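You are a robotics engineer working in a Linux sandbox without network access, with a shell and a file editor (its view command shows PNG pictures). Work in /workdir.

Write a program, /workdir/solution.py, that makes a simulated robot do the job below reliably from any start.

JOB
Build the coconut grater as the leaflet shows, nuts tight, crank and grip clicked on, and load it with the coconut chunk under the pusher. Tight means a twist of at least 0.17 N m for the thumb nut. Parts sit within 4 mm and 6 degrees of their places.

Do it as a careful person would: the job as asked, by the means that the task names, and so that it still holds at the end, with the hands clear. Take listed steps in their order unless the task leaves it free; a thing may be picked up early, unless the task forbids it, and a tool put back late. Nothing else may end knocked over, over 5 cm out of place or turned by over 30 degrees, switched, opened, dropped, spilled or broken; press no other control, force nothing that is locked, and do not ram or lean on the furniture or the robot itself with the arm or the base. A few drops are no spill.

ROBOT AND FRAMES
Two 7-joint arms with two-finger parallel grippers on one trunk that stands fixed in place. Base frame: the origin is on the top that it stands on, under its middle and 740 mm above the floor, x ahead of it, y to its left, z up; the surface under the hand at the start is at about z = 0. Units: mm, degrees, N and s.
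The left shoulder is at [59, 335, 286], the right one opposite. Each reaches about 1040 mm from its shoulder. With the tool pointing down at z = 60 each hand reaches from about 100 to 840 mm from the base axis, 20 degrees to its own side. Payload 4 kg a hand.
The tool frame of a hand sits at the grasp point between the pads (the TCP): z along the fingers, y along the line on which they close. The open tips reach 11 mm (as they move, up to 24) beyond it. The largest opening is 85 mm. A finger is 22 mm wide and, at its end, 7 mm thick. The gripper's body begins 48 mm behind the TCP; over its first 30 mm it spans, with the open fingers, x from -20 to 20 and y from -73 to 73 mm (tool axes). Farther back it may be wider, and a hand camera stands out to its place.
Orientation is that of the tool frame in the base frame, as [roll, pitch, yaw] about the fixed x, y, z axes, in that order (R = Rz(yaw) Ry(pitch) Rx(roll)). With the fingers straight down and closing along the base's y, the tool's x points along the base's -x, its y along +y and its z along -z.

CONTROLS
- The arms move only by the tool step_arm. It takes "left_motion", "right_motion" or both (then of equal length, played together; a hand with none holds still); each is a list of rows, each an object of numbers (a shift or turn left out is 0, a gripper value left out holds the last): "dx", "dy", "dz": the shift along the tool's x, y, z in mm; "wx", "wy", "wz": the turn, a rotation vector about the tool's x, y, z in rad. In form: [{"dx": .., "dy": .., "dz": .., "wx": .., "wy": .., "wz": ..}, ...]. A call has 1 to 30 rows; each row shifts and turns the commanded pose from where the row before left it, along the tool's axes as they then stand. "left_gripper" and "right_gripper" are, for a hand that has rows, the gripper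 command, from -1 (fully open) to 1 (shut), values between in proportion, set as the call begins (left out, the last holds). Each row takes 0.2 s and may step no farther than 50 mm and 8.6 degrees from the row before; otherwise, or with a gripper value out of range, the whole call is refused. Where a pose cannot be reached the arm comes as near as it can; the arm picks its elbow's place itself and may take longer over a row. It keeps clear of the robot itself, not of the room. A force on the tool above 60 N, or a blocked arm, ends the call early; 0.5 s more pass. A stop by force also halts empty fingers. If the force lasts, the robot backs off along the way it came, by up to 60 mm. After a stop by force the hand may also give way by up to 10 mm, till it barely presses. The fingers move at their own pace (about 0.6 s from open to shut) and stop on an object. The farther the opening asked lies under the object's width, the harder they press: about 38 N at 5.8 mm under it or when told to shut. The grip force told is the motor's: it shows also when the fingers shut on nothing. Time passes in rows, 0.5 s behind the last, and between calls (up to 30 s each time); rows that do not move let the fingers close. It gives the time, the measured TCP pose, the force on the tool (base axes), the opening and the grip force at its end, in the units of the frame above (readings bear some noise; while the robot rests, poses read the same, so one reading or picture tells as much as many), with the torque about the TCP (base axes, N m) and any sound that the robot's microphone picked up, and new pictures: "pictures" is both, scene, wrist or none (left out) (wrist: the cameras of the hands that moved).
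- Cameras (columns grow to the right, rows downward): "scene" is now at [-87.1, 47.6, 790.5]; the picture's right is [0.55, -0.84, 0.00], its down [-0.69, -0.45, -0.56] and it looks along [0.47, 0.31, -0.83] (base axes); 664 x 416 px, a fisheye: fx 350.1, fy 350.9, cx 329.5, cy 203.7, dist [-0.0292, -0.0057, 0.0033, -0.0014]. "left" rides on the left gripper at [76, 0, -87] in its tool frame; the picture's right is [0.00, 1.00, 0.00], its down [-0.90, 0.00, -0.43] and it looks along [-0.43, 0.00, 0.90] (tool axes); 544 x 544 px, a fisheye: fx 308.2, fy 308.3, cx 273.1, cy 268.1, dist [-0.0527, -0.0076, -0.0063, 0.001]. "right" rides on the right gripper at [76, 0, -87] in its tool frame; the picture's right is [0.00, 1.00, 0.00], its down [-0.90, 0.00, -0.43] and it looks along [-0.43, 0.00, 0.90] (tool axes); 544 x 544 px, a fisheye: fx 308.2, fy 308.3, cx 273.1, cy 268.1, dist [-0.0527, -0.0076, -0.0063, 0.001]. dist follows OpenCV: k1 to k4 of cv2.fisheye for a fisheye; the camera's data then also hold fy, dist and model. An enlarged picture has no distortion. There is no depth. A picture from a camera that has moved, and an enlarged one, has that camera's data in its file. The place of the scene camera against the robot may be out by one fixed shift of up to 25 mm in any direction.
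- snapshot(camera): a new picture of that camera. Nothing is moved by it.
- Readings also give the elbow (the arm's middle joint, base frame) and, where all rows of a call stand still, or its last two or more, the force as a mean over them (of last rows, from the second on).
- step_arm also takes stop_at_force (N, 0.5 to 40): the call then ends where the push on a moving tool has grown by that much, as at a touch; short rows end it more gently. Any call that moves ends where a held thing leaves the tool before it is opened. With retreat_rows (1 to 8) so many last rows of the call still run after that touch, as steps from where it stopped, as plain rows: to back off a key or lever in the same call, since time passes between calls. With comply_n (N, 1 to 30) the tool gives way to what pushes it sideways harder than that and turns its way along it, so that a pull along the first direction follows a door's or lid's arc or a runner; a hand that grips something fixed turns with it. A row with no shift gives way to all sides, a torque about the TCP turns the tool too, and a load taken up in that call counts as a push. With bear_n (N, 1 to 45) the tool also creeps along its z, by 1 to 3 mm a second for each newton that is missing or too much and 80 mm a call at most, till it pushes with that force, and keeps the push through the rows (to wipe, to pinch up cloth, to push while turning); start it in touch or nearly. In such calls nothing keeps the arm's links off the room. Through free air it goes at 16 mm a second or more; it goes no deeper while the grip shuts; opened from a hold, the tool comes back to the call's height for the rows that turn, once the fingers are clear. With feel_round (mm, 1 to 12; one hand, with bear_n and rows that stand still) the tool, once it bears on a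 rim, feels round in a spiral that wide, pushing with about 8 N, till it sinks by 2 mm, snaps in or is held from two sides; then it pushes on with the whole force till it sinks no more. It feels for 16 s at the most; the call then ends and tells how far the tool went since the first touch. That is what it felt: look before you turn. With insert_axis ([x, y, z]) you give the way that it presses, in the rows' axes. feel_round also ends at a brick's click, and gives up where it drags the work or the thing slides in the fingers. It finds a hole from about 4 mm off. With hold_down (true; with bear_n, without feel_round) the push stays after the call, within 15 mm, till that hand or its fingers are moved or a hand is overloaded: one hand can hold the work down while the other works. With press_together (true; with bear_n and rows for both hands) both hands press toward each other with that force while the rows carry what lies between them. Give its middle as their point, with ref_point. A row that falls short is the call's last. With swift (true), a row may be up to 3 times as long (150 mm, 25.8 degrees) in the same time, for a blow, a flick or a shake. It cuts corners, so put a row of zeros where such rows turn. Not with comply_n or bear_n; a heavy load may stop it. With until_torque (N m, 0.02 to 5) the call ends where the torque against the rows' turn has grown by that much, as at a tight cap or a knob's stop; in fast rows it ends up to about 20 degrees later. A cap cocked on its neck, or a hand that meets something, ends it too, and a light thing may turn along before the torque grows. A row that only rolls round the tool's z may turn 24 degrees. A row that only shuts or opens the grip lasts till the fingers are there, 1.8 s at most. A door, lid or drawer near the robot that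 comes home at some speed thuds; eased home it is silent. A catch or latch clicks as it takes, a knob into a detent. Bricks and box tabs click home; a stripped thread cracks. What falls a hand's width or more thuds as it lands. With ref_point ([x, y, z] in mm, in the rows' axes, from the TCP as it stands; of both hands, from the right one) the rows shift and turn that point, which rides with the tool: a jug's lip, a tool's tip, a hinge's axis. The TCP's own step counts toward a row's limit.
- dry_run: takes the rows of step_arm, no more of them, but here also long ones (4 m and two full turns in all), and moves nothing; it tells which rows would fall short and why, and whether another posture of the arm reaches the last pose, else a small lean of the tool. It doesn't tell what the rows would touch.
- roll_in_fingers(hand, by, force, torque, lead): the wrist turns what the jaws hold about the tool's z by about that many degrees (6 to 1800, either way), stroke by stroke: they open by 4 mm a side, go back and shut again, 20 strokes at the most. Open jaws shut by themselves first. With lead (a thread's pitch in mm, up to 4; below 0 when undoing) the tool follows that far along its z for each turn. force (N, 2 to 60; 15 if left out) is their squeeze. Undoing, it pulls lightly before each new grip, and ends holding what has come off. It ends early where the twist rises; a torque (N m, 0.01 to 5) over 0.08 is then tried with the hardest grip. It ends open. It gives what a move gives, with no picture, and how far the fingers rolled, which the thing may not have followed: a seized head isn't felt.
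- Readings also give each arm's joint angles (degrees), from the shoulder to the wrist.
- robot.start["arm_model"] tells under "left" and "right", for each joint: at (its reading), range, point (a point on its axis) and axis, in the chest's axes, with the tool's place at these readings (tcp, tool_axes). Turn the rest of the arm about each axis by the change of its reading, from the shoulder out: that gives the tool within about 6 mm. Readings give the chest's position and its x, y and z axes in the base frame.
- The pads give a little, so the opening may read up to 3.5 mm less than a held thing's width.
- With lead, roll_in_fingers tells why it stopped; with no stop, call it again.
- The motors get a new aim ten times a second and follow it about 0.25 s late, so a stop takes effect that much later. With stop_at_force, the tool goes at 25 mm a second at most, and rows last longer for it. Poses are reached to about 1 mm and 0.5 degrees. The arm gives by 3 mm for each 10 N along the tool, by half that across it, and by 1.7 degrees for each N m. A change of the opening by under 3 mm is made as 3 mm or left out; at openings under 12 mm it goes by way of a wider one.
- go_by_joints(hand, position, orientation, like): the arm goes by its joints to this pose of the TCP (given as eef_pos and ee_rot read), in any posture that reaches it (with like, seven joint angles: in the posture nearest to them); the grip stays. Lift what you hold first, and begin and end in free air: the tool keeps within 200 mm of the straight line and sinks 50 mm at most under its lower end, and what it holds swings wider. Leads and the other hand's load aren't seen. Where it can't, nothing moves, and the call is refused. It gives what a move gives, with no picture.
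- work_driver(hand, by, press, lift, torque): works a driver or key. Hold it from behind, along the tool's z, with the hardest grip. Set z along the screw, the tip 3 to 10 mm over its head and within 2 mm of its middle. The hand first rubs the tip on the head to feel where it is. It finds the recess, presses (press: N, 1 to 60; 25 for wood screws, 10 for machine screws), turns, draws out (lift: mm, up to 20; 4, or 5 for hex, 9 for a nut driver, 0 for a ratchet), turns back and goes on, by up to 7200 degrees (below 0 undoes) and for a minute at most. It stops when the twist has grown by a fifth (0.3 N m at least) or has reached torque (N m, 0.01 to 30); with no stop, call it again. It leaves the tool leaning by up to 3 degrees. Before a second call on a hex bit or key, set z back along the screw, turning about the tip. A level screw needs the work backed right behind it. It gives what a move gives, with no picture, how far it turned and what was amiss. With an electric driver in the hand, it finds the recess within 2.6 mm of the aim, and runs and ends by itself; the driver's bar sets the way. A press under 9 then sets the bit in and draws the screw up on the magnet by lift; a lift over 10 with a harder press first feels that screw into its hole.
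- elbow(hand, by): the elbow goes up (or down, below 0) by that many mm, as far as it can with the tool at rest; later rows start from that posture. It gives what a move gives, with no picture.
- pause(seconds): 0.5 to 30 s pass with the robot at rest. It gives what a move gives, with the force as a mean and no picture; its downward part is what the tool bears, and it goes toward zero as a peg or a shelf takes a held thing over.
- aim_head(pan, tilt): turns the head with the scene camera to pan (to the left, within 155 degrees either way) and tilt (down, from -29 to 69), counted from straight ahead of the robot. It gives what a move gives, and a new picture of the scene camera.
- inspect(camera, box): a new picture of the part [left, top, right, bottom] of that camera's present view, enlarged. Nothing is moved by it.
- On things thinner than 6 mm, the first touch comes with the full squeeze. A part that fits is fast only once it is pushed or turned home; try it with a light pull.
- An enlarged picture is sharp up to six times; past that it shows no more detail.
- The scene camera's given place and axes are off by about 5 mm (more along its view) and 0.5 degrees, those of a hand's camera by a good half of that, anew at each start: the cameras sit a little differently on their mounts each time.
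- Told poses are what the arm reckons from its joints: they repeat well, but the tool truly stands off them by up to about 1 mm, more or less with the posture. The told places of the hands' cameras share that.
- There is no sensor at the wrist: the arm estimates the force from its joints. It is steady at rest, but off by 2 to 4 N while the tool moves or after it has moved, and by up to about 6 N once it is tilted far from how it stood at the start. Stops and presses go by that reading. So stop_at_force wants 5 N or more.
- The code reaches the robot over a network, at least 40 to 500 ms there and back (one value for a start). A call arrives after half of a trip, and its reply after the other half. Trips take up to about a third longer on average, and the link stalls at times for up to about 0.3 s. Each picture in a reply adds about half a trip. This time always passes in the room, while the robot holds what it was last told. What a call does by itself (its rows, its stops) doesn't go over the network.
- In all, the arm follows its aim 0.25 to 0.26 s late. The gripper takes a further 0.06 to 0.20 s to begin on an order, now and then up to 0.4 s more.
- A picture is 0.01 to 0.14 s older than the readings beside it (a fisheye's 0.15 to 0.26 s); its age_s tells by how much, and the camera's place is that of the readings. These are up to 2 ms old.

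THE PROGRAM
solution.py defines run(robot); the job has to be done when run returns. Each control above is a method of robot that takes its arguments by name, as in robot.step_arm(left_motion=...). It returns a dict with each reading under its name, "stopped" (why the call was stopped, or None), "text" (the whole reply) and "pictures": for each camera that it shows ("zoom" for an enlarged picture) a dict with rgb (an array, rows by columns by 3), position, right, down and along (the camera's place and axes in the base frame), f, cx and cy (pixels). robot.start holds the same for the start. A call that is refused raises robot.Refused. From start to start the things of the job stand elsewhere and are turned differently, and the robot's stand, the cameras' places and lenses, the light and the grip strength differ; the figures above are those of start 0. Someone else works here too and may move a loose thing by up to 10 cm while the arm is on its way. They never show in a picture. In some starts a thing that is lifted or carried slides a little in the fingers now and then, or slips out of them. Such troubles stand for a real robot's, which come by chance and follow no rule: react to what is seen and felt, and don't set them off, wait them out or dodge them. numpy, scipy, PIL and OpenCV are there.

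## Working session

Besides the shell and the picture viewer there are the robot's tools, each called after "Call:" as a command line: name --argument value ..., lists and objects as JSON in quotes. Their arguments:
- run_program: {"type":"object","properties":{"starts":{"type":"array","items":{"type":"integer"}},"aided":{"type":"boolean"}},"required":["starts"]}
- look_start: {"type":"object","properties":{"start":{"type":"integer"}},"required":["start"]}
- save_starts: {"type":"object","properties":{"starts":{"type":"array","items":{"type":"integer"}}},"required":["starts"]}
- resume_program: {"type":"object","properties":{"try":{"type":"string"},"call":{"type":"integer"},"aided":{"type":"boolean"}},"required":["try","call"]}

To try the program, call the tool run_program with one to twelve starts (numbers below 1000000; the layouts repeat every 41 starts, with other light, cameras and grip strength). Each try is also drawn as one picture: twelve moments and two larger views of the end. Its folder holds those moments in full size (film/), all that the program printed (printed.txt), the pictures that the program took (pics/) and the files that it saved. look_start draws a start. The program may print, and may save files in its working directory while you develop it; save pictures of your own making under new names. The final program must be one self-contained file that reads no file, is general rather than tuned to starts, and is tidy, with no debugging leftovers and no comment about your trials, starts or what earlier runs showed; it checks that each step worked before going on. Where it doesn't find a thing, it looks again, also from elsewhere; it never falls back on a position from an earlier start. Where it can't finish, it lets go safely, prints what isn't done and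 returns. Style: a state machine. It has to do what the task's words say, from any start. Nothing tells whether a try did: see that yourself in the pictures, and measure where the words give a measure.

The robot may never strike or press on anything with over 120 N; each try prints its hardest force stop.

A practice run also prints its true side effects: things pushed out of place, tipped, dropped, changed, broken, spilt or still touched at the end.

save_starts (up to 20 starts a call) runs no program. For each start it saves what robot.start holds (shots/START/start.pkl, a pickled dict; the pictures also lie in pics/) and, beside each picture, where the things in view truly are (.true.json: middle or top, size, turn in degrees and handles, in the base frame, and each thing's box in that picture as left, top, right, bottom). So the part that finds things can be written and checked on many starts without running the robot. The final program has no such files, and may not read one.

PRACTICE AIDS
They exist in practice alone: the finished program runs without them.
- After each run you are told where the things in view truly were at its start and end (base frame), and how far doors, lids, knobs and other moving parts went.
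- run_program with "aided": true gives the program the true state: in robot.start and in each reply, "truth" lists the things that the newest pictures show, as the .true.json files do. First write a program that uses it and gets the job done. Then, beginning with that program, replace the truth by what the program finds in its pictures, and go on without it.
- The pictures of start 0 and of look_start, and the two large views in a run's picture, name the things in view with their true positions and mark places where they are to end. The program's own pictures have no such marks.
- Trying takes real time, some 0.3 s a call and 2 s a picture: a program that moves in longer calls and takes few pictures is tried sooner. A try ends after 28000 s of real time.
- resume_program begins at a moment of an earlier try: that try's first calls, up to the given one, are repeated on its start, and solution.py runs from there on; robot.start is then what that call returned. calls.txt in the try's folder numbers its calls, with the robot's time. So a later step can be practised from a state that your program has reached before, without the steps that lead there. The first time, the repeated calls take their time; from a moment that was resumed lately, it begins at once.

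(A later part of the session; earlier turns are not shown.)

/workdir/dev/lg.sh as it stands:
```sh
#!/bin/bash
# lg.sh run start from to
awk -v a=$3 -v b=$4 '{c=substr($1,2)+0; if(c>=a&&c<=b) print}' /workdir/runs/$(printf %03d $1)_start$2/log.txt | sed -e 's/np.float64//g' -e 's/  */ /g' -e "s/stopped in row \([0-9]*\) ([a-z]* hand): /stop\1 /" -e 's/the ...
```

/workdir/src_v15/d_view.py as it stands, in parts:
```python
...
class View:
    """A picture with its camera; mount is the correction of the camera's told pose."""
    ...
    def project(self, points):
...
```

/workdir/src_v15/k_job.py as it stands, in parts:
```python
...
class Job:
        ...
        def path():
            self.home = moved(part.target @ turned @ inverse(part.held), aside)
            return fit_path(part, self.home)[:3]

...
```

Call:
run_program --starts '[82,83,84,86,88,89,90,91,93,94,96,107]' --aided true

```text
start 82: the program ran to its end; ended at 1387 s after 680 calls; force stops 0; side effects: none; picture: runs/056_start82/film.png
truly, at the start (base frame, mm): green grater base middle [435.0, 199.0, 23.0], turned -91.0 degrees; white catch bowl middle [437.0, 444.0, 21.0], turned -155.0 degrees; square post middle [529.0, 353.0, 51.0], turned 112.0 degrees; lock pin middle [160.0, 156.0, 9.0], turned 180.0 degrees; drum cradle middle [295.0, 297.0, 35.0], turned 20.0 degrees; grater drum middle [388.0, -48.0, 46.0], turned 17.0 degrees; feed hood middle [261.0, 448.0, 39.0], turned 123.0 degrees; coconut chunk middle [531.0, 202.0, 12.0], turned -72.0 degrees; wooden pusher middle [465.0, 2.0, 35.0], turned 171.0 degrees; thumb nut middle [304.0, -87.0, 12.0], turned -47.0 degrees; thumb nut middle [367.0, 57.0, 12.0], turned -145.0 degrees; grater crank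 middle [289.0, 26.0, 11.0], turned 54.0 degrees; crank grip middle [188.0, -9.0, 11.0], turned 24.0 degrees; rusty cone middle [450.0, -170.0, 26.0], turned -90.0 degrees; brass top nut middle [380.0, -170.0, 11.0], turned -90.0 degrees; scrap tin middle [260.0, -205.0, 11.0], turned -90.0 degrees
truly, at the end (base frame, mm): green grater base middle [435.0, 199.0, 23.0], turned -91.0 degrees; white catch bowl middle [436.0, 233.0, 37.0], turned -157.0 degrees; square post middle [435.0, 159.0, 67.0], turned 89.0 degrees; lock pin middle [425.0, 159.0, 32.0], turned -92.0 degrees; drum cradle middle [435.0, 159.0, 136.0], turned -92.0 degrees; grater drum middle [435.0, 148.0, 151.0], turned -2.0 degrees; feed hood middle [434.0, 159.0, 190.0], turned -92.0 degrees; coconut chunk middle [436.0, 160.0, 187.0], turned -95.0 degrees; wooden pusher middle [436.0, 158.0, 234.0], turned 178.0 degrees; thumb nut middle [491.0, 157.0, 171.0], turned 66.0 degrees; thumb nut middle [379.0, 161.0, 171.0], turned 167.0 degrees; grater crank middle [433.0, 100.0, 117.0], turned 8.0 degrees; crank grip middle [433.0, 84.0, 82.0], turned -2.0 degrees
[216] grasp: the feed hood is not where it was
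[529] insert: the crank stopped 10 mm short of its seat
[679] The grater is built and loaded.
drops 0

start 83: the program ran to its end; ended at 2072 s after 873 calls; force stops 0; side effects: none; picture: runs/056_start83/film.png
truly, at the start (base frame, mm): green grater base middle [414.0, 63.0, 23.0], turned -166.0 degrees; white catch bowl middle [353.0, 243.0, 21.0], turned -175.0 degrees; square post middle [300.0, 346.0, 51.0], turned 13.0 degrees; lock pin middle [151.0, -42.0, 9.0], turned -177.0 degrees; drum cradle middle [181.0, 214.0, 35.0], turned 38.0 degrees; grater drum middle [355.0, -92.0, 46.0], turned -169.0 degrees; feed hood middle [245.0, 20.0, 39.0], turned -170.0 degrees; coconut chunk middle [250.0, 387.0, 12.0], turned 4.0 degrees; wooden pusher middle [123.0, -185.0, 35.0], turned -170.0 degrees; thumb nut middle [200.0, -121.0, 12.0], turned -80.0 degrees; thumb nut middle [471.0, -165.0, 12.0], turned -122.0 degrees; grater crank middle [384.0, -192.0, 11.0], turned -64.0 degrees; crank grip middle [456.0, 214.0, 11.0], turned 84.0 degrees; coconut grater leaflet middle [634.0, 130.0, 133.0], turned -90.0 degrees; rusty cone middle [400.0, -270.0, 26.0], turned -90.0 degrees; brass top nut middle [330.0, -270.0, 11.0], turned -90.0 degrees
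truly, at the end (base frame, mm): green grater base middle [414.0, 63.0, 23.0], turned -166.0 degrees; white catch bowl middle [445.0, 70.0, 37.0], turned -131.0 degrees; square post middle [376.0, 53.0, 67.0], turned -166.0 degrees; lock pin middle [373.0, 62.0, 32.0], turned -166.0 degrees; drum cradle middle [376.0, 52.0, 136.0], turned -166.0 degrees; grater drum middle [363.0, 49.0, 151.0], turned -76.0 degrees; feed hood middle [376.0, 53.0, 190.0], turned -166.0 degrees; wooden pusher middle [-39.0, -103.0, 16.0], turned 148.0 degrees; thumb nut middle [363.0, 107.0, 171.0], turned -112.0 degrees; thumb nut middle [390.0, -2.0, 171.0], turned -86.0 degrees; grater crank middle [317.0, 39.0, 117.0], turned 88.0 degrees; crank grip middle [301.0, 36.0, 82.0], turned 112.0 degrees
[472] grasp: the crank is not where it was
[520] carry: the right arm was stopped on its way (stopped (right hand): the held thing left the tool; the commanded pose is now the measured one)
[688] carry: the pusher has left the fingers
[709] carry: the left arm was stopped on its way (stopped (left hand): the held thing left the tool; the commanded pose is now the measured one)
[730] study: what was taken for the pusher is something else
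[872] Not done: pusher
drops 0

start 84: the program ran to its end; ended at 1381 s after 626 calls; force stops 0; side effects: none; picture: runs/056_start84/film.png
truly, at the start (base frame, mm): green grater base middle [335.0, 115.0, 23.0], turned -92.0 degrees; white catch bowl middle [425.0, 329.0, 21.0], turned 30.0 degrees; square post middle [245.0, -22.0, 51.0], turned -34.0 degrees; lock pin middle [158.0, 7.0, 9.0], turned 147.0 degrees; drum cradle middle [105.0, 190.0, 35.0], turned 75.0 degrees; grater drum middle [460.0, -39.0, 46.0], turned -50.0 degrees; feed hood middle [235.0, 392.0, 39.0], turned 115.0 degrees; coconut chunk middle [489.0, 81.0, 12.0], turned -65.0 degrees; wooden pusher middle [375.0, -30.0, 35.0], turned 86.0 degrees; thumb nut middle [213.0, 115.0, 12.0], turned -19.0 degrees; thumb nut middle [224.0, 185.0, 12.0], turned 85.0 degrees; grater crank middle [375.0, -136.0, 11.0], turned -114.0 degrees; crank grip middle [463.0, 175.0, 11.0], turned -132.0 degrees; coconut grater leaflet middle [634.0, 130.0, 133.0], turned -90.0 degrees; rusty cone middle [400.0, -270.0, 26.0], turned -90.0 degrees; brass top nut middle [330.0, -270.0, 11.0], turned -90.0 degrees
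truly, at the end (base frame, mm): green grater base middle [335.0, 115.0, 23.0], turned -92.0 degrees; white catch bowl middle [336.0, 148.0, 37.0], turned 148.0 degrees; square post middle [335.0, 76.0, 67.0], turned 88.0 degrees; lock pin middle [325.0, 76.0, 32.0], turned -91.0 degrees; drum cradle middle [335.0, 76.0, 136.0], turned -92.0 degrees; grater drum middle [335.0, 62.0, 150.0], turned -2.0 degrees; feed hood middle [335.0, 75.0, 190.0], turned -92.0 degrees; coconut chunk middle [333.0, 76.0, 187.0], turned -92.0 degrees; wooden pusher middle [333.0, 75.0, 234.0], turned 88.0 degrees; thumb nut middle [391.0, 75.0, 171.0], turned -24.0 degrees; thumb nut middle [279.0, 78.0, 171.0], turned 41.0 degrees; grater crank middle [333.0, 14.0, 117.0], turned 160.0 degrees; crank grip middle [333.0, -2.0, 82.0], turned -2.0 degrees
[625] The grater is built and loaded.
drops 0

start 86: the program ran to its end; ended at 1401 s after 665 calls; force stops 0; side effects: none; picture: runs/056_start86/film.png
truly, at the start (base frame, mm): green grater base middle [380.0, 103.0, 23.0], turned -99.0 degrees; white catch bowl middle [443.0, 368.0, 21.0], turned -52.0 degrees; square post middle [492.0, 186.0, 51.0], turned 59.0 degrees; lock pin middle [113.0, 11.0, 9.0], turned 125.0 degrees; drum cradle middle [220.0, 270.0, 35.0], turned -57.0 degrees; grater drum middle [477.0, -56.0, 46.0], turned 115.0 degrees; feed hood middle [295.0, 450.0, 39.0], turned 88.0 degrees; coconut chunk middle [386.0, 261.0, 12.0], turned -153.0 degrees; wooden pusher middle [198.0, 46.0, 35.0], turned 12.0 degrees; thumb nut middle [173.0, 109.0, 12.0], turned -69.0 degrees; thumb nut middle [272.0, -161.0, 12.0], turned -31.0 degrees; grater crank middle [362.0,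 -114.0, 11.0], turned 123.0 degrees; crank grip middle [194.0, -149.0, 11.0], turned 92.0 degrees; rusty cone middle [400.0, -220.0, 26.0], turned -90.0 degrees; brass top nut middle [330.0, -220.0, 11.0], turned -90.0 degrees; coconut grater leaflet middle [634.0, 180.0, 133.0], turned -90.0 degrees
truly, at the end (base frame, mm): green grater base middle [380.0, 103.0, 23.0], turned -99.0 degrees; white catch bowl middle [386.0, 136.0, 37.0], turned -61.0 degrees; square post middle [375.0, 64.0, 67.0], turned 81.0 degrees; lock pin middle [366.0, 64.0, 32.0], turned -99.0 degrees; drum cradle middle [375.0, 64.0, 136.0], turned -99.0 degrees; grater drum middle [373.0, 52.0, 151.0], turned 171.0 degrees; feed hood middle [375.0, 63.0, 190.0], turned -99.0 degrees; coconut chunk middle [377.0, 62.0, 187.0], turned 171.0 degrees; wooden pusher middle [376.0, 63.0, 234.0], turned 81.0 degrees; thumb nut middle [431.0, 55.0, 171.0], turned -110.0 degrees; thumb nut middle [320.0, 72.0, 171.0], turned -105.0 degrees; grater crank middle [366.0, 5.0, 117.0], turned 163.0 degrees; crank grip middle [363.0, -11.0, 82.0], turned -9.0 degrees
[664] The grater is built and loaded.
drops 0

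start 88: the program ran to its end; ended at 1440 s after 654 calls; force stops 0; side effects: none; picture: runs/056_start88/film.png
truly, at the start (base frame, mm): green grater base middle [482.0, 176.0, 23.0], turned -87.0 degrees; white catch bowl middle [434.0, 438.0, 21.0], turned -84.0 degrees; square post middle [322.0, 195.0, 51.0], turned 164.0 degrees; lock pin middle [240.0, 60.0, 9.0], turned 45.0 degrees; drum cradle middle [413.0, 336.0, 35.0], turned -86.0 degrees; grater drum middle [533.0, -13.0, 46.0], turned -34.0 degrees; feed hood middle [192.0, 428.0, 39.0], turned 64.0 degrees; coconut chunk middle [381.0, 31.0, 12.0], turned -48.0 degrees; wooden pusher middle [315.0, 85.0, 35.0], turned 164.0 degrees; thumb nut middle [179.0, 188.0, 12.0], turned 164.0 degrees; thumb nut middle [237.0, -80.0, 12.0], turned 52.0 degrees; grater crank middle [456.0, -69.0, 11.0], turned -99.0 degrees; crank grip middle [379.0, -104.0, 11.0], turned -162.0 degrees; coconut grater leaflet middle [684.0, 180.0, 133.0], turned -90.0 degrees; rusty cone middle [450.0, -220.0, 26.0], turned -90.0 degrees; brass top nut middle [380.0, -220.0, 11.0], turned -90.0 degrees
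truly, at the end (base frame, mm): green grater base middle [482.0, 176.0, 23.0], turned -87.0 degrees; white catch bowl middle [481.0, 209.0, 37.0], turned 38.0 degrees; square post middle [485.0, 135.0, 67.0], turned 93.0 degrees; lock pin middle [475.0, 135.0, 32.0], turned -87.0 degrees; drum cradle middle [485.0, 136.0, 136.0], turned -88.0 degrees; grater drum middle [485.0, 122.0, 151.0], turned 3.0 degrees; feed hood middle [484.0, 135.0, 190.0], turned -87.0 degrees; coconut chunk middle [479.0, 130.0, 188.0], turned -86.0 degrees; wooden pusher middle [483.0, 134.0, 234.0], turned -177.0 degrees; thumb nut middle [429.0, 133.0, 171.0], turned 77.0 degrees; thumb nut middle [541.0, 138.0, 171.0], turned 152.0 degrees; grater crank middle [487.0, 74.0, 117.0], turned 97.0 degrees; crank grip middle [487.0, 58.0, 82.0], turned 0.0 degrees
[84] grasp: the catch bowl is not where it was
[496] carry: the right arm was stopped on its way (stopped (right hand): the held thing left the tool; the commanded pose is now the measured one)
[653] The grater is built and loaded.
drops 0

start 89: the program ran to its end; ended at 1372 s after 659 calls; force stops 0; side effects: none; picture: runs/056_start89/film.png
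truly, at the start (base frame, mm): green grater base middle [424.0, 296.0, 23.0], turned -92.0 degrees; white catch bowl middle [346.0, 577.0, 21.0], turned -54.0 degrees; square post middle [263.0, 319.0, 51.0], turned -142.0 degrees; lock pin middle [363.0, 163.0, 9.0], turned 108.0 degrees; drum cradle middle [509.0, 527.0, 35.0], turned -155.0 degrees; grater drum middle [544.0, 339.0, 46.0], turned 85.0 degrees; feed hood middle [214.0, 467.0, 39.0], turned 153.0 degrees; coconut chunk middle [356.0, 463.0, 12.0], turned -132.0 degrees; wooden pusher middle [493.0, 126.0, 35.0], turned 88.0 degrees; thumb nut middle [385.0, -19.0, 12.0], turned 71.0 degrees; thumb nut middle [267.0, 185.0, 12.0], turned 80.0 degrees; grater crank middle [396.0, 81.0, 11.0], turned 9.0 degrees; crank grip middle [96.0, 115.0, 11.0], turned -63.0 degrees; brass top nut middle [380.0, -70.0, 11.0], turned -90.0 degrees; rusty cone middle [450.0, -70.0, 26.0], turned -90.0 degrees; pimento mill middle [400.0, -180.0, 81.0], turned -90.0 degrees
truly, at the end (base frame, mm): green grater base middle [424.0, 296.0, 23.0], turned -92.0 degrees; white catch bowl middle [426.0, 328.0, 37.0], turned 1.0 degrees; square post middle [423.0, 255.0, 67.0], turned -92.0 degrees; lock pin middle [413.0, 256.0, 32.0], turned -92.0 degrees; drum cradle middle [423.0, 256.0, 136.0], turned -91.0 degrees; grater drum middle [423.0, 245.0, 151.0], turned 179.0 degrees; feed hood middle [422.0, 255.0, 190.0], turned -92.0 degrees; coconut chunk middle [419.0, 256.0, 187.0], turned 179.0 degrees; wooden pusher middle [420.0, 255.0, 234.0], turned 88.0 degrees; thumb nut middle [367.0, 256.0, 171.0], turned -63.0 degrees; thumb nut middle [479.0, 255.0, 171.0], turned -150.0 degrees; grater crank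 middle [421.0, 197.0, 118.0], turned -173.0 degrees; crank grip middle [420.0, 181.0, 83.0], turned -1.0 degrees
[82] grasp: the catch bowl is not where it was
[263] insert: the thumb nut stopped 9 mm short of its seat
[658] The grater is built and loaded.
drops 0

start 90: the program ran to its end; ended at 1256 s after 616 calls; force stops 0; side effects: none; picture: runs/056_start90/film.png
truly, at the start (base frame, mm): green grater base middle [420.0, 145.0, 23.0], turned -90.0 degrees; white catch bowl middle [469.0, 404.0, 21.0], turned -120.0 degrees; square post middle [462.0, -20.0, 51.0], turned -162.0 degrees; lock pin middle [533.0, 126.0, 9.0], turned 145.0 degrees; drum cradle middle [107.0, 108.0, 35.0], turned -31.0 degrees; grater drum middle [258.0, 169.0, 46.0], turned 100.0 degrees; feed hood middle [264.0, 398.0, 39.0], turned -48.0 degrees; coconut chunk middle [248.0, -90.0, 12.0], turned -131.0 degrees; wooden pusher middle [342.0, -12.0, 35.0], turned -44.0 degrees; thumb nut middle [129.0, -20.0, 12.0], turned -110.0 degrees; thumb nut middle [304.0, 260.0, 12.0], turned -108.0 degrees; grater crank middle [447.0, -96.0, 11.0], turned -21.0 degrees; crank grip middle [181.0, -87.0, 11.0], turned 120.0 degrees; brass top nut middle [380.0, -220.0, 11.0], turned -90.0 degrees; rusty cone middle [450.0, -220.0, 26.0], turned -90.0 degrees; scrap tin middle [260.0, -255.0, 11.0], turned -90.0 degrees
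truly, at the end (base frame, mm): green grater base middle [420.0, 145.0, 23.0], turned -90.0 degrees; white catch bowl middle [420.0, 177.0, 37.0], turned -90.0 degrees; square post middle [421.0, 105.0, 67.0], turned -90.0 degrees; lock pin middle [411.0, 105.0, 32.0], turned -89.0 degrees; drum cradle middle [421.0, 106.0, 136.0], turned -91.0 degrees; grater drum middle [420.0, 93.0, 151.0], turned -1.0 degrees; feed hood middle [420.0, 105.0, 190.0], turned -90.0 degrees; coconut chunk middle [419.0, 103.0, 188.0], turned -96.0 degrees; wooden pusher middle [422.0, 105.0, 234.0], turned 0.0 degrees; thumb nut middle [477.0, 105.0, 171.0], turned -81.0 degrees; thumb nut middle [365.0, 106.0, 171.0], turned -155.0 degrees; grater crank middle [420.0, 45.0, 117.0], turned 110.0 degrees; crank grip middle [419.0, 30.0, 82.0], turned -20.0 degrees
[615] The grater is built and loaded.
drops 0

start 91: the program ran to its end; ended at 1352 s after 686 calls; force stops 0; side effects: none; picture: runs/056_start91/film.png
truly, at the start (base frame, mm): green grater base middle [417.0, 136.0, 23.0], turned -11.0 degrees; white catch bowl middle [446.0, 320.0, 21.0], turned -109.0 degrees; square post middle [245.0, 276.0, 51.0], turned -48.0 degrees; lock pin middle [217.0, -51.0, 9.0], turned -180.0 degrees; drum cradle middle [135.0, 206.0, 35.0], turned 3.0 degrees; grater drum middle [437.0, -180.0, 46.0], turned -152.0 degrees; feed hood middle [260.0, 378.0, 39.0], turned -131.0 degrees; coconut chunk middle [264.0, 23.0, 12.0], turned 111.0 degrees; wooden pusher middle [413.0, -105.0, 35.0], turned -9.0 degrees; thumb nut middle [334.0, -72.0, 12.0], turned 131.0 degrees; thumb nut middle [380.0, 15.0, 12.0], turned 21.0 degrees; grater crank middle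 [260.0, 173.0, 11.0], turned -103.0 degrees; crank grip middle [283.0, -122.0, 11.0], turned -166.0 degrees; coconut grater leaflet middle [634.0, 130.0, 133.0], turned -90.0 degrees; rusty cone middle [400.0, -270.0, 26.0], turned -90.0 degrees; brass top nut middle [330.0, -270.0, 11.0], turned -90.0 degrees
truly, at the end (base frame, mm): green grater base middle [388.0, 149.0, 23.0], turned -28.0 degrees; white catch bowl middle [358.0, 163.0, 37.0], turned 13.0 degrees; square post middle [423.0, 131.0, 67.0], turned -28.0 degrees; lock pin middle [419.0, 122.0, 32.0], turned -27.0 degrees; drum cradle middle [423.0, 131.0, 136.0], turned -28.0 degrees; grater drum middle [436.0, 125.0, 150.0], turned 62.0 degrees; feed hood middle [424.0, 131.0, 190.0], turned -27.0 degrees; coconut chunk middle [426.0, 132.0, 187.0], turned 144.0 degrees; wooden pusher middle [425.0, 132.0, 234.0], turned 63.0 degrees; thumb nut middle [449.0, 181.0, 171.0], turned -150.0 degrees; thumb nut middle [397.0, 82.0, 171.0], turned -76.0 degrees; grater crank middle [479.0, 103.0, 117.0], turned 68.0 degrees; crank grip middle [494.0, 97.0, 82.0], turned -117.0 degrees
[206] insert: the drum cradle stopped 13 mm short of its seat
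[217] insert: the drum cradle stopped 14 mm short of its seat
[685] The grater is built and loaded.
drops 0

start 93: the program ran to its end; ended at 1589 s after 820 calls; force stops 0; side effects: none; picture: runs/056_start93/film.png
truly, at the start (base frame, mm): green grater base middle [370.0, 295.0, 23.0], turned -90.0 degrees; white catch bowl middle [428.0, 513.0, 21.0], turned 169.0 degrees; square post middle [228.0, 320.0, 51.0], turned -179.0 degrees; lock pin middle [481.0, 369.0, 9.0], turned 151.0 degrees; drum cradle middle [216.0, 407.0, 35.0], turned -82.0 degrees; grater drum middle [134.0, 57.0, 46.0], turned 88.0 degrees; feed hood middle [253.0, 537.0, 39.0], turned 97.0 degrees; coconut chunk middle [161.0, 235.0, 12.0], turned 76.0 degrees; wooden pusher middle [242.0, 89.0, 35.0], turned 59.0 degrees; thumb nut middle [483.0, 296.0, 12.0], turned 128.0 degrees; thumb nut middle [214.0, 24.0, 12.0], turned 3.0 degrees; grater crank middle [442.0, 92.0, 11.0], turned 176.0 degrees; crank grip middle [493.0, 160.0, 11.0], turned 148.0 degrees; rusty cone middle [400.0, -70.0, 26.0], turned -90.0 degrees; brass top nut middle [330.0, -70.0, 11.0], turned -90.0 degrees; coconut grater leaflet middle [634.0, 330.0, 133.0], turned -90.0 degrees
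truly, at the end (base frame, mm): green grater base middle [370.0, 295.0, 23.0], turned -90.0 degrees; white catch bowl middle [370.0, 329.0, 37.0], turned -161.0 degrees; square post middle [371.0, 255.0, 67.0], turned -90.0 degrees; lock pin middle [361.0, 255.0, 32.0], turned 83.0 degrees; drum cradle middle [371.0, 256.0, 136.0], turned -90.0 degrees; grater drum middle [371.0, 246.0, 151.0], turned -178.0 degrees; feed hood middle [370.0, 256.0, 190.0], turned -90.0 degrees; coconut chunk middle [367.0, 256.0, 187.0], turned 87.0 degrees; wooden pusher middle [369.0, 257.0, 234.0], turned 0.0 degrees; thumb nut middle [315.0, 256.0, 171.0], turned -11.0 degrees; thumb nut middle [427.0, 256.0, 171.0], turned -26.0 degrees; grater crank middle [368.0, 197.0, 117.0], turned 177.0 degrees; crank grip middle [365.0, 182.0, 83.0], turned 0.0 degrees
[138] lift: the left arm did not get through (stopped in row 4 (left hand): the held thing left the tool; the commanded pose is now the measured one)
[643] lift: the right arm did not get through (stopped in row 6 (right hand): the held thing left the tool; the commanded pose is now the measured one)
[675] insert: the crank grip stopped 20 mm short of its seat
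[697] insert: the crank grip stopped 19 mm short of its seat
[718] insert: the crank grip stopped 23 mm short of its seat
[766] lift: the right arm did not get through (stopped in row 7 (right hand): the held thing left the tool; the commanded pose is now the measured one)
[819] The grater is built and loaded.
drops 0

start 94: the program ran to its end; ended at 1448 s after 740 calls; force stops 0; side effects: none; picture: runs/056_start94/film.png
truly, at the start (base frame, mm): green grater base middle [427.0, 108.0, 23.0], turned -91.0 degrees; white catch bowl middle [455.0, 369.0, 21.0], turned -97.0 degrees; square post middle [167.0, 254.0, 51.0], turned 115.0 degrees; lock pin middle [237.0, 237.0, 9.0], turned 58.0 degrees; drum cradle middle [400.0, 272.0, 35.0], turned -85.0 degrees; grater drum middle [230.0, 83.0, 46.0], turned 47.0 degrees; feed hood middle [313.0, 383.0, 39.0], turned -94.0 degrees; coconut chunk middle [286.0, 150.0, 12.0], turned -177.0 degrees; wooden pusher middle [544.0, 51.0, 35.0], turned -9.0 degrees; thumb nut middle [329.0, 58.0, 12.0], turned -63.0 degrees; thumb nut middle [125.0, 100.0, 12.0], turned -174.0 degrees; grater crank middle [426.0, -93.0, 11.0], turned 77.0 degrees; crank grip middle [305.0, -81.0, 11.0], turned -170.0 degrees; rusty cone middle [450.0, -220.0, 26.0], turned -90.0 degrees; brass top nut middle [380.0, -220.0, 11.0], turned -90.0 degrees; coconut grater leaflet middle [684.0, 180.0, 133.0], turned -90.0 degrees
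truly, at the end (base frame, mm): green grater base middle [427.0, 108.0, 23.0], turned -91.0 degrees; white catch bowl middle [428.0, 141.0, 37.0], turned -37.0 degrees; square post middle [427.0, 68.0, 67.0], turned 89.0 degrees; lock pin middle [418.0, 68.0, 32.0], turned -91.0 degrees; drum cradle middle [428.0, 68.0, 136.0], turned -91.0 degrees; grater drum middle [427.0, 56.0, 150.0], turned -2.0 degrees; feed hood middle [427.0, 67.0, 190.0], turned -91.0 degrees; coconut chunk middle [422.0, 71.0, 187.0], turned 179.0 degrees; wooden pusher middle [428.0, 68.0, 234.0], turned -1.0 degrees; thumb nut middle [372.0, 69.0, 171.0], turned 97.0 degrees; thumb nut middle [484.0, 67.0, 171.0], turned 176.0 degrees; grater crank middle [426.0, 8.0, 117.0], turned 59.0 degrees; crank grip middle [426.0, -8.0, 82.0], turned -175.0 degrees
[268] lift: the left arm did not get through (stopped in row 5 (left hand): the held thing left the tool; the commanded pose is now the measured one)
[286] lift: the right arm did not get through (stopped in row 4 (right hand): the held thing left the tool; the commanded pose is now the measured one)
[364] insert: the thumb nut stopped 8 mm short of its seat
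[643] lift: the right arm did not get through (stopped in row 4 (right hand): the held thing left the tool; the commanded pose is now the measured one)
[739] The grater is built and loaded.
drops 0

start 96: the program ran to its end; ended at 1556 s after 732 calls; force stops 0; side effects: none; picture: runs/056_start96/film.png
truly, at the start (base frame, mm): green grater base middle [451.0, 205.0, 23.0], turned -15.0 degrees; white catch bowl middle [429.0, 404.0, 21.0], turned -21.0 degrees; square post middle [525.0, 85.0, 51.0], turned -96.0 degrees; lock pin middle [180.0, 46.0, 9.0], turned 23.0 degrees; drum cradle middle [169.0, 196.0, 35.0], turned -104.0 degrees; grater drum middle [451.0, 62.0, 46.0], turned 173.0 degrees; feed hood middle [183.0, 346.0, 39.0], turned -11.0 degrees; coconut chunk middle [319.0, 455.0, 12.0], turned 173.0 degrees; wooden pusher middle [340.0, -1.0, 35.0], turned 19.0 degrees; thumb nut middle [312.0, 213.0, 12.0], turned -152.0 degrees; thumb nut middle [399.0, -19.0, 12.0], turned -156.0 degrees; grater crank middle [304.0, -122.0, 11.0], turned -161.0 degrees; crank grip middle [477.0, -140.0, 11.0], turned 173.0 degrees; brass top nut middle [380.0, -220.0, 11.0], turned -90.0 degrees; rusty cone middle [450.0, -220.0, 26.0], turned -90.0 degrees; scrap tin middle [260.0, -255.0, 11.0], turned -90.0 degrees
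truly, at the end (base frame, mm): green grater base middle [417.0, 207.0, 23.0], turned -38.0 degrees; white catch bowl middle [390.0, 228.0, 37.0], turned 11.0 degrees; square post middle [449.0, 182.0, 67.0], turned -38.0 degrees; lock pin middle [443.0, 175.0, 32.0], turned -38.0 degrees; drum cradle middle [449.0, 183.0, 136.0], turned -38.0 degrees; grater drum middle [460.0, 174.0, 151.0], turned -128.0 degrees; feed hood middle [449.0, 182.0, 190.0], turned -38.0 degrees; coconut chunk middle [448.0, 178.0, 187.0], turned 144.0 degrees; wooden pusher middle [449.0, 180.0, 234.0], turned 142.0 degrees; thumb nut middle [414.0, 139.0, 171.0], turned 114.0 degrees; thumb nut middle [483.0, 227.0, 171.0], turned -27.0 degrees; grater crank middle [497.0, 144.0, 117.0], turned -139.0 degrees; crank grip middle [508.0, 133.0, 82.0], turned -127.0 degrees
[120] grasp: the catch bowl is not where it was
[304] lift: the right arm did not get through (stopped in row 7 (right hand): the held thing left the tool; the commanded pose is now the measured one)
[700] lift: the right arm did not get through (stopped in row 5 (right hand): the held thing left the tool; the commanded pose is now the measured one)
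[731] The grater is built and loaded.
drops 0

start 107: the program ran to its end; ended at 1589 s after 736 calls; force stops 0; side effects: none; picture: runs/056_start107/film.png
truly, at the start (base frame, mm): green grater base middle [461.0, 293.0, 23.0], turned 91.0 degrees; white catch bowl middle [449.0, 547.0, 21.0], turned 85.0 degrees; square post middle [409.0, 444.0, 51.0], turned 119.0 degrees; lock pin middle [273.0, 463.0, 9.0], turned -76.0 degrees; drum cradle middle [344.0, 331.0, 35.0], turned -180.0 degrees; grater drum middle [238.0, 255.0, 46.0], turned -29.0 degrees; feed hood middle [278.0, 563.0, 39.0], turned -109.0 degrees; coconut chunk middle [259.0, 330.0, 12.0], turned 10.0 degrees; wooden pusher middle [391.0, 121.0, 35.0], turned 37.0 degrees; thumb nut middle [185.0, 413.0, 12.0], turned -56.0 degrees; thumb nut middle [348.0, 448.0, 12.0], turned -138.0 degrees; grater crank middle [241.0, 126.0, 11.0], turned 59.0 degrees; crank grip middle [86.0, 130.0, 11.0], turned 2.0 degrees; brass top nut middle [380.0, -70.0, 11.0], turned -90.0 degrees; rusty cone middle [450.0, -70.0, 26.0], turned -90.0 degrees; pimento mill middle [400.0, -180.0, 81.0], turned -90.0 degrees
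truly, at the end (base frame, mm): green grater base middle [463.0, 254.0, 23.0], turned 118.0 degrees; white catch bowl middle [477.0, 225.0, 37.0], turned 80.0 degrees; square post middle [445.0, 289.0, 67.0], turned 118.0 degrees; lock pin middle [453.0, 294.0, 32.0], turned 119.0 degrees; drum cradle middle [445.0, 289.0, 136.0], turned 118.0 degrees; grater drum middle [439.0, 301.0, 150.0], turned 27.0 degrees; feed hood middle [445.0, 290.0, 190.0], turned 118.0 degrees; coconut chunk middle [441.0, 291.0, 187.0], turned -61.0 degrees; wooden pusher middle [443.0, 290.0, 234.0], turned 118.0 degrees; thumb nut middle [395.0, 263.0, 171.0], turned 25.0 degrees; thumb nut middle [494.0, 315.0, 171.0], turned 180.0 degrees; grater crank middle [416.0, 343.0, 117.0], turned -136.0 degrees; crank grip middle [408.0, 356.0, 82.0], turned 28.0 degrees
[106] grasp: the base is not where it was
[679] lift: the right arm did not get through (stopped in row 7 (right hand): the held thing left the tool; the commanded pose is now the measured one)
[735] The grater is built and loaded.
drops 0
```

```bash
cd /workdir; dev/lg.sh 56 83 672 745 140 | grep -v " go \|lag" | head -64
```

```text
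[673 1613s] VERIFY coconut chunk 
[674 1613s] locate group 0.61 d[ 0. -0. 0.] r[-0.2 0.2 0.9] #193
[674 1613s] locate group 0.71 d[-0. -0.2 -0.1] r[ 0.4 0.1 -0.8] #194
[674 1613s] locate group 0.74 d[0.1 0. 0. ] r[ 0. -0.1 -0.1] #195
[674 1613s] locate chunk 0.99 d[-0.6 -3.2 -0.1] r[ 1.5 -0.8 -0.3] err[ 0.8 0.8 -1.1] y13.0 t8 #196
[674 1613s] CHOOSE 
[674 1613s] APPROACH pusher 
[679 1629s] GRASP pusher left 3.1 [0.0, -0.0, -1.0]
[681 1630s] locate pusher 0.86 d[-0.3 0. 0.5] r[0. 0. 0.1] err[-0.7 -0.8 0.1] y-170.0 t0 #197
[683 1634s] locate pusher 0.81 d[-0.2 -0.4 0.1] r[ 0. 0. -0.1] err[-0.9 -1.2 0.3] y-170.0 t0 #198
[684 1637s] step left 9 {'t_force': 10} [122.0, -185.5, 57.7] F [-1.0, 1.6, 3.2] w 45.9 0.0 
[685 1639s] step left 3 {'gripper': 1.0} [121.9, -185.4, 57.7] F [-0.8, 1.6, 3.3] w 32.1 40.7 
[685 1639s] LIFT pusher 
[687 1644s] CARRY pusher 
[688 1644s] !! carry: the pusher has left the fingers
[688 1644s] RECOVER pusher 
[689 1646s] step left 3 {'gripper': -0.08} [122.4, -186.2, 211.2] F [0.7, 1.2, -1.6] w 45.9 0.1 ['heard: thud']
[689 1646s] CHOOSE 
[689 1646s] SEARCH 
[692 1649s] blob [ 200. -300.] 1742 pusher 0.85 err[ 0.1 -0.8 0.1] y-166.0 t90 #199
[693 1649s] blob [ 332. -273.] 116 pusher 0.46 err[193.9 -27.3 18.5] y-166.0 t90 #200
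[693 1649s] CHOOSE 
[693 1649s] STUDY 
[695 1657s] locate pusher 0.86 d[ 0.2 0.2 -0.2] r[ 0. -0. -0.3] err[ 0.1 -0.7 -0.1] y-166.0 t90 #201
[695 1657s] merit 1.05
[695 1657s] locate pusher 0.24 d[ 2. -7.5 -0. ] r[-0. 0. -0.3] err[-3.8 9.6 18.5] y-166.0 t90 #202
[695 1657s] merit 0.30
[695 1657s] CHOOSE 
[695 1657s] APPROACH pusher 
[698 1668s] GRASP pusher left 15.5 [-0.11, -0.7, -0.71]
[700 1670s] locate pusher 0.77 d[ 0.3 -0.3 -0.1] r[ 0. -0. -1.] err[-0.1 -1.2 -0.2] y-166.0 t90 #203
[702 1673s] locate pusher 0.83 d[-0.4 0. 0.3] r[-0. 0. 0.9] err[ 0.1 -1. 0.1] y-166.0 t90 #204
[703 1676s] step left 9 {'t_force': 10} [134.5, -222.4, 28.3] F [0.0, 2.4, 3.5] w 51.9 0.0 
[704 1679s] step left 3 {'gripper': 1.0} [135.0, -222.2, 28.6] F [0.6, 1.0, 2.7] w 32.1 40.6 
[704 1679s] LIFT pusher 
[706 1683s] CARRY pusher 
[707 1683s] locate pusher 0.71 d[ 1.2 -1.1 0.8] r[ 0. 0. -0.2] err[-0.9 -2.2 -2. ] y-177.0 t90 #205
[709 1692s] !! carry: the left arm was stopped on its way (stopped (left hand): the held thing left the tool; the commanded pose is now the 
[709 1692s] RECOVER pusher 
[710 1694s] CHOOSE 
[710 1694s] SEARCH 
[714 1701s] blob [ -12. -112.] 42 pusher 0.51 err[ 22.7 -14.3 0.2] y148.0 t90 #206
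[717 1707s] blob [ 226. -311.] 1594 pusher 0.42 err[ 354. -234.5 -0. ] y148.0 t90 #207
[718 1707s] blob [ -12. -110.] 59 pusher 0.58 err[ 22.1 -13.6 0.2] y148.0 t90 #208
[719 1707s] blob [ 93. -388.] 53 pusher 0.26 err[ 147.6 -275.6 18.5] y148.0 t90 #209
[720 1707s] blob [ 30. -285.] 25 pusher 0.54 err[ 64.2 -170.1 18.5] y148.0 t90 #210
[721 1707s] blob [ 60. -288.] 12 none #211
[724 1718s] blob [ 213. -312.] 1398 pusher 0.03 err[ 215.2 -166.5 18.5] y148.0 t90 #212
[725 1718s] blob [ 332. -273.] 111 pusher 0.44 err[ 368.3 -167.5 18.5] y148.0 t90 #213
[726 1718s] blob [ -12. -114.] 45 pusher 0.75 err[ 25.3 -14.4 18.6] y148.0 t90 #214
[726 1718s] CHOOSE 
[726 1718s] STUDY 
[728 1728s] locate pusher 0.28 d[ 2.3 3.7 -0. ] r[ 0. -0. -3.6] err[ 27.6 -10.7 18.5] y148.0 t90 #215
[728 1728s] merit 0.34
[730 1734s] locate pusher 0.52 d[-7. -0.3 0.2] r[0. 0. 0.2] err[ 18.3 -14.7 18.7] y148.0 t90 #216
[730 1734s] merit 0.63
[730 1734s] !! study: what was taken for the pusher is something else
[730 1734s] RECOVER pusher 
[731 1737s] CHOOSE 
[731 1737s] SEARCH 
[734 1739s] blob [ -12. -112.] 44 pusher 0.52 err[ 21. -13.3 18.5] y148.0 t90 #217
[737 1746s] blob [ 216. -308.] 1393 pusher 0.15 err[ 213. -233. -0.] y148.0 t90 #218
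[738 1746s] blob [ 91. -396.] 57 pusher 0.25 err[ 147.8 -278.3 18.5] y148.0 t90 #219
[739 1746s] blob [ -11. -109.] 49 pusher 0.60 err[ 22.7 -13.9 0.1] y148.0 t90 #220
```

```bash
cd /workdir; dev/lg.sh 56 93 662 720 140 | grep -v " go \|group\|base\|cradle\|drum" | head -50; grep -h audit runs/056_start*/log.txt | sed 's/.*crank/crank/' | cut -c1-110
```

```text
[666 1332s] step left 9 {'t_force': 10} [370.7, 261.3, 220.5] F [0.8, -0.9, 0.2] w 61.9 0.1 
[668 1335s] ALIGN crank grip right 1.0 [-0.24, 0.43, -0.87]
[669 1335s] locate grip 0.89 d[ 1. 0.3 -0.2] r[ 0.3 -0.1 -0.2] err[0.4 0.5 1.1] y-1.0 t89 #190
[671 1337s] swing True -1.6 -29:15 -14:37 -2:77 14:43 21:44 err[-1.6 2.4 -0.8] y176.0 t90 #194
[671 1337s] locate crank 0.77 d[ 0.8 0.6 -0.1] r[ 0.3 -0.7 0.1] err[-1.5 2.3 -0.9] y176.0 t90 #195
[671 1337s] locate crank 0.78 d[0.3 0. 0. ] r[0. 0.2 0. ] err[-1.4 2.4 -0.9] y176.0 t90 #196
[672 1337s] locate crankPEG 0.74 d[-0. -0.1 -0.1] r[-0. -0. 0.] err[-1.4 2.2 -1. ] y176.0 t90 #197
[673 1340s] INSERT crank grip 
[674 1341s] lag [ 0.1 -0. 0. ] 0.1 0.3 deg
[675 1343s] lag [-0.4 0. 0.7] -23.8 0.3 deg
[675 1343s] step right 16 {'t_force': 8} [370.7, 162.7, 98.4] F [-0.2, 0.3, 0.6] w 20.7 42.4 ['stop7 force
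[675 1343s] !! insert: the crank grip stopped 20 mm short of its seat
[675 1343s] RECOVER crank grip 
[676 1344s] step right 3 {'t_force': 25} [371.8, 151.3, 97.1] F [-0.2, -0.1, -1.7] w 20.7 43.1 
[677 1348s] step right 14 {'t_force': 25} [391.1, 140.9, 161.0] F [0.5, -0.2, -1.6] w 20.7 42.4 
[680 1355s] step left 22 {'t_force': 25} [370.4, 315.3, 311.9] F [-0.1, 0.2, -1.4] w 62.3 0.2 
[680 1355s] CARRY crank grip 
[681 1355s] locate grip 0.87 d[0.1 0.1 0.1] r[ 0.2 -0.1 -0.2] err[0.4 0.4 0.8] y-1.0 t89 #198
[683 1360s] STEADY crank grip 
[688 1370s] step left 9 {'t_force': 10} [370.2, 261.3, 220.3] F [0.9, -0.3, -0.7] w 61.9 0.1 
[690 1372s] ALIGN crank grip right 0.3 [-0.25, 0.43, -0.87]
[691 1372s] locate grip 0.86 d[ 0.2 -0.4 -0.3] r[-0.1 -0.1 -0.3] err[0.6 0. 0.8] y-1.0 t89 #200
[693 1374s] swing True -2.0 -27:22 -13:33 -2:65 15:41 21:42 err[-1.4 -0.1 -0.2] y176.0 t90 #204
[693 1374s] locate crank 0.58 d[0.5 0.7 0.2] r[ 0.4 -1. -0. ] err[-1.4 -0.1 -0.4] y176.0 t90 #205
[693 1374s] locate crank 0.61 d[0.2 0. 0.1] r[ 0. 0.1 -0. ] err[-1.3 -0. -0.3] y176.0 t90 #206
[694 1374s] locate crankPEG 0.72 d[0.1 0.7 0.1] r[ 0. 0.4 -0. ] err[-1.4 0.7 -0.1] y175.0 t90 #207
[695 1377s] INSERT crank grip 
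[696 1379s] lag [-0.6 0. 0.2] 0.2 0.3 deg
[697 1381s] lag [ 0.2 -0. 0.8] -23.4 0.3 deg
[697 1381s] step right 16 {'t_force': 8} [369.4, 163.0, 98.2] F [-1.4, -1.1, 0.9] w 20.7 43.1 ['stop7 force
[697 1381s] !! insert: the crank grip stopped 19 mm short of its seat
[697 1381s] RECOVER crank grip 
[698 1382s] step right 3 {'t_force': 25} [368.1, 151.2, 96.3] F [0.6, 0.3, -1.8] w 20.7 42.4 
[699 1385s] step right 14 {'t_force': 25} [388.1, 140.4, 160.5] F [0.0, 0.0, -1.4] w 20.7 43.1 
[702 1393s] step left 22 {'t_force': 25} [370.4, 314.4, 311.7] F [1.1, 0.0, -0.5] w 61.2 0.0 
[702 1393s] CARRY crank grip 
[703 1393s] locate grip 0.86 d[-0.3 0.2 0.2] r[ 0.1 -0.1 -0. ] err[-0.3 -0.1 1. ] y-2.0 t89 #208
[704 1397s] STEADY crank grip 
[709 1406s] step left 9 {'t_force': 10} [370.1, 261.0, 219.8] F [-0.3, 0.0, -2.0] w 61.2 0.1 
[711 1410s] ALIGN crank grip right 0.3 [-0.26, 0.43, -0.86]
[712 1410s] locate grip 0.86 d[-0.1 -0.1 0.1] r[ 0. -0.1 -0.1] err[ 0.6 -0.3 1.2] y-2.0 t89 #210
[714 1412s] swing False -1.9 -27:28 -15:43 -2:48 10:49 31:29 err[-2.1 0.6 -1.5] y177.0 t90 #214
[714 1412s] locate crank 0.46 d[-0.2 -0. -0.3] r[-0. 0.3 -0. ] err[-2.5 0.6 -1.8] y177.0 t90 #215
[715 1412s] locate crankPEG 0.58 d[0.2 0.8 0.3] r[-0. -0.5 0. ] err[-2. 1.4 -1.5] y177.0 t90 #216
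[716 1414s] INSERT crank grip 
[717 1416s] lag [-1. 0.1 -1.2] -0.2 0.1 deg
[718 1418s] lag [-0.4 0. -1.6] -26.5 0.1 deg
[718 1418s] step right 16 {'t_force': 8} [366.7, 160.6, 93.8] F [0.9, -0.4, -1.3] w 20.3 43.1 ['stop7 force
[718 1418s] !! insert: the crank grip stopped 23 mm short of its seat
[718 1418s] RECOVER crank grip 
crank[0,0,0] y106 t90 grip[0,1,1] y-90 t90 chunk[3,2,0] y-179 t2 pusher[1,1,1] y0 t2
crank[-1,0,0] y99 t90 grip[-1,0,1] y89 t90 chunk[-1,2,0] y-4 t0 pusher[1,2,1] y-91 t0
crank[0,0,0] y-106 t91 grip[0,-1,1] y-82 t91 chunk[1,3,0] y179 t8 pusher ?
crank[1,2,0] y-108 t90 grip[1,2,1] y90 t90 chunk[-1,-1,0] y0 t2 pusher[0,-1,1] y-180 t2
crank[-1,2,0] y-98 t90 grip[-1,1,1] y90 t90 chunk[1,3,0] y-90 t1 pusher[0,2,1] y-180 t1
crank[2,0,0] y-176 t91 grip[2,-1,1] y87 t91 chunk[6,-5,1] y1 t1 pusher[2,-1,1] y-90 t1
crank[-1,0,1] y-81 t90 grip[-1,0,2] y91 t90 chunk[0,-4,0] y-89 t4 pusher[1,-3,1] y-180 t4
crank[0,0,0] y-160 t91 grip[-1,-1,1] y70 t91 chunk[2,-1,1] y-6 t1 pusher[0,2,1] y90 t1
crank[2,2,0] y96 t90 grip[2,4,1] y-89 t90 chunk[2,3,0] y172 t2 pusher[1,2,1] y91 t2
crank[-2,-2,0] y-93 t90 grip[-3,-5,2] y90 t90 chunk[-1,-3,0] y177 t2 pusher[-2,-1,1] y90 t2
crank[0,1,0] y150 t90 grip[0,1,1] y-84 t90 chunk[-3,-4,0] y-90 t0 pusher[0,2,1] y90 t0
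crank[2,0,0] y-101 t90 grip[1,-2,1] y-89 t90 chunk[2,-4,0] y-178 t3 pusher[2,-2,1] y-180 t3
```

```bash
cd /workdir; export OMP_NUM_THREADS=1; sed -n 1,61p src/h2_survey.py; cat > dev/t76.py <<'EOF'
exec(open('/workdir/dev/load.py').read())
# rear edge of the table, from the survey's wide pictures
ims=[]
G=np.stack(np.meshgrid(np.arange(200,-200,-2.),np.arange(700,-600,-2.),[0.0],indexing='ij'),-1)[:,:,0]
for d in ['056_start83','056_start89','056_start90','056_start93']:
    fs=[f for f in sorted(glob.glob(f'/workdir/runs/{d}/pics/*t.json'),key=lambda f:int(os.path.basename(f).split('_')[0])) if not f.split('/')[-1].startswith('000')][:10]
    acc=[]
    for f in fs:
        j=json.load(open(f)); j['rgb']=np.array(Image.open(f[:-4]+'png').convert('RGB')); v=View(j)
        p=v.project(G).astype(np.float32); im=cv2.remap(v.rgb,p,None,cv2.INTER_LINEAR).astype(float); im[im.max(2)<70]=np.nan; acc.append(im)
    im=np.nan_to_num(np.nanmedian(acc,0)).astype(np.uint8)
    for x in (0,-50,-100): im[(200-x)//2,::6]=(0,0,255)
    ims.append(im)
Image.fromarray(np.vstack([np.hstack(ims[:2]),np.hstack(ims[2:])])).save('/workdir/pics/a.jpg')
EOF
python3 dev/t76.py 2>/dev/null
```

```text
# ----------------------------------------------------------------------------
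# Reading the table from wide pictures: its edges, and what stands on it.
# ----------------------------------------------------------------------------

CELL = 3.0
PLATE = 16.0
GRID = np.stack(np.meshgrid(np.arange(-45, 780, CELL), np.arange(-720, 780, CELL), [0.0], indexing='ij'), -1)[:, :, 0]


def disc(radius):
    return cv2.getStructuringElement(cv2.MORPH_ELLIPSE, (2 * round(radius) + 1,) * 2)


def shadow(view, bodies):
    """The pixels that convex bodies, each given by its corners, cover."""
    mask = np.zeros(view.rgb.shape[:2], np.uint8)
    for corners in bodies:
        cv2.fillConvexPoly(mask, cv2.convexHull(np.clip(view.project(corners), -2000, 2000).round().astype(np.int32)), 1)
    return mask


class Overview:
    """A wide picture, sorted into wood, sharp edges, other colours, and what cannot be seen."""

    def __init__(self, view, robot):
        self.view = view
        robot = [body for body in robot if ((body - view.eye) @ view.pose[:3, 2] > 20).all()]
        blind = cv2.dilate(shadow(view, view.screens), disc(9)) | cv2.dilate(shadow(view, robot), disc(3))
        columns, rows = np.meshgrid(*(np.arange(n) for n in view.size))
        self.seen = (blind == 0) & (np.hypot(columns - view.centre[0], rows - view.centre[1]) < 0.85 * view.focal[0])
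        tone = view.smooth(0.9)
        light, red, yellow = tone.transpose(2, 0, 1)
        brownish = self.seen & (red > 12) & (yellow > 22)
        wood = np.median(tone[brownish if brownish.any() else self.seen], 0)
        self.wooden = self.seen & (yellow > 0.68 * wood[2]) & (np.abs(red - wood[1]) < 25) & (light > wood[0] - 75)
        self.foreign = self.seen & ((yellow < 0.32 * wood[2]) | (red < wood[1] - 35))
        gx, gy = (cv2.Sobel(tone, cv2.CV_32F, *order, scale=0.25) for order in ((1, 0), (0, 1)))
        slope = np.sqrt((gx ** 2 + gy ** 2).sum(2)) * self.seen
        self.edginess = slope / max(np.median(slope[self.wooden]), 2.2)

    def at(self, image, points):
        """The image's values where these points appear, and zero beyond its border."""
        pixels = self.view.project(points).round().astype(int)
        u, v = np.moveaxis(np.clip(pixels, 0, self.view.size - 1), -1, 0)
        return image[v, u] * self.view.shows(pixels)

    def things(self, area, known=()):
        """Numbers the patches of the grid at which the picture shows something other than the known bodies."""
        unknown = cv2.dilate(shadow(self.view, known), disc(4)) == 0
        edginess = self.at(self.edginess * unknown, GRID) * area
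        mask = (edginess > 2.9) | (self.at(self.foreign & unknown, GRID) & area)
        mask = binary_fill_holes(cv2.morphologyEx(mask.astype(np.uint8), cv2.MORPH_CLOSE, disc(2)))
        count, labels = cv2.connectedComponents(cv2.morphologyEx(mask.astype(np.uint8), cv2.MORPH_OPEN, disc(1)))
        return labels * (np.bincount(labels[edginess > 4], minlength=count) >= 7)[labels]

    def blobs(self, area, known):
        """The table points of each unknown thing, the largest first."""
        labels = self.things(area, known)
        return sorted((GRID[labels == k] for k in np.unique(labels) if k), key=len, reverse=True)
```

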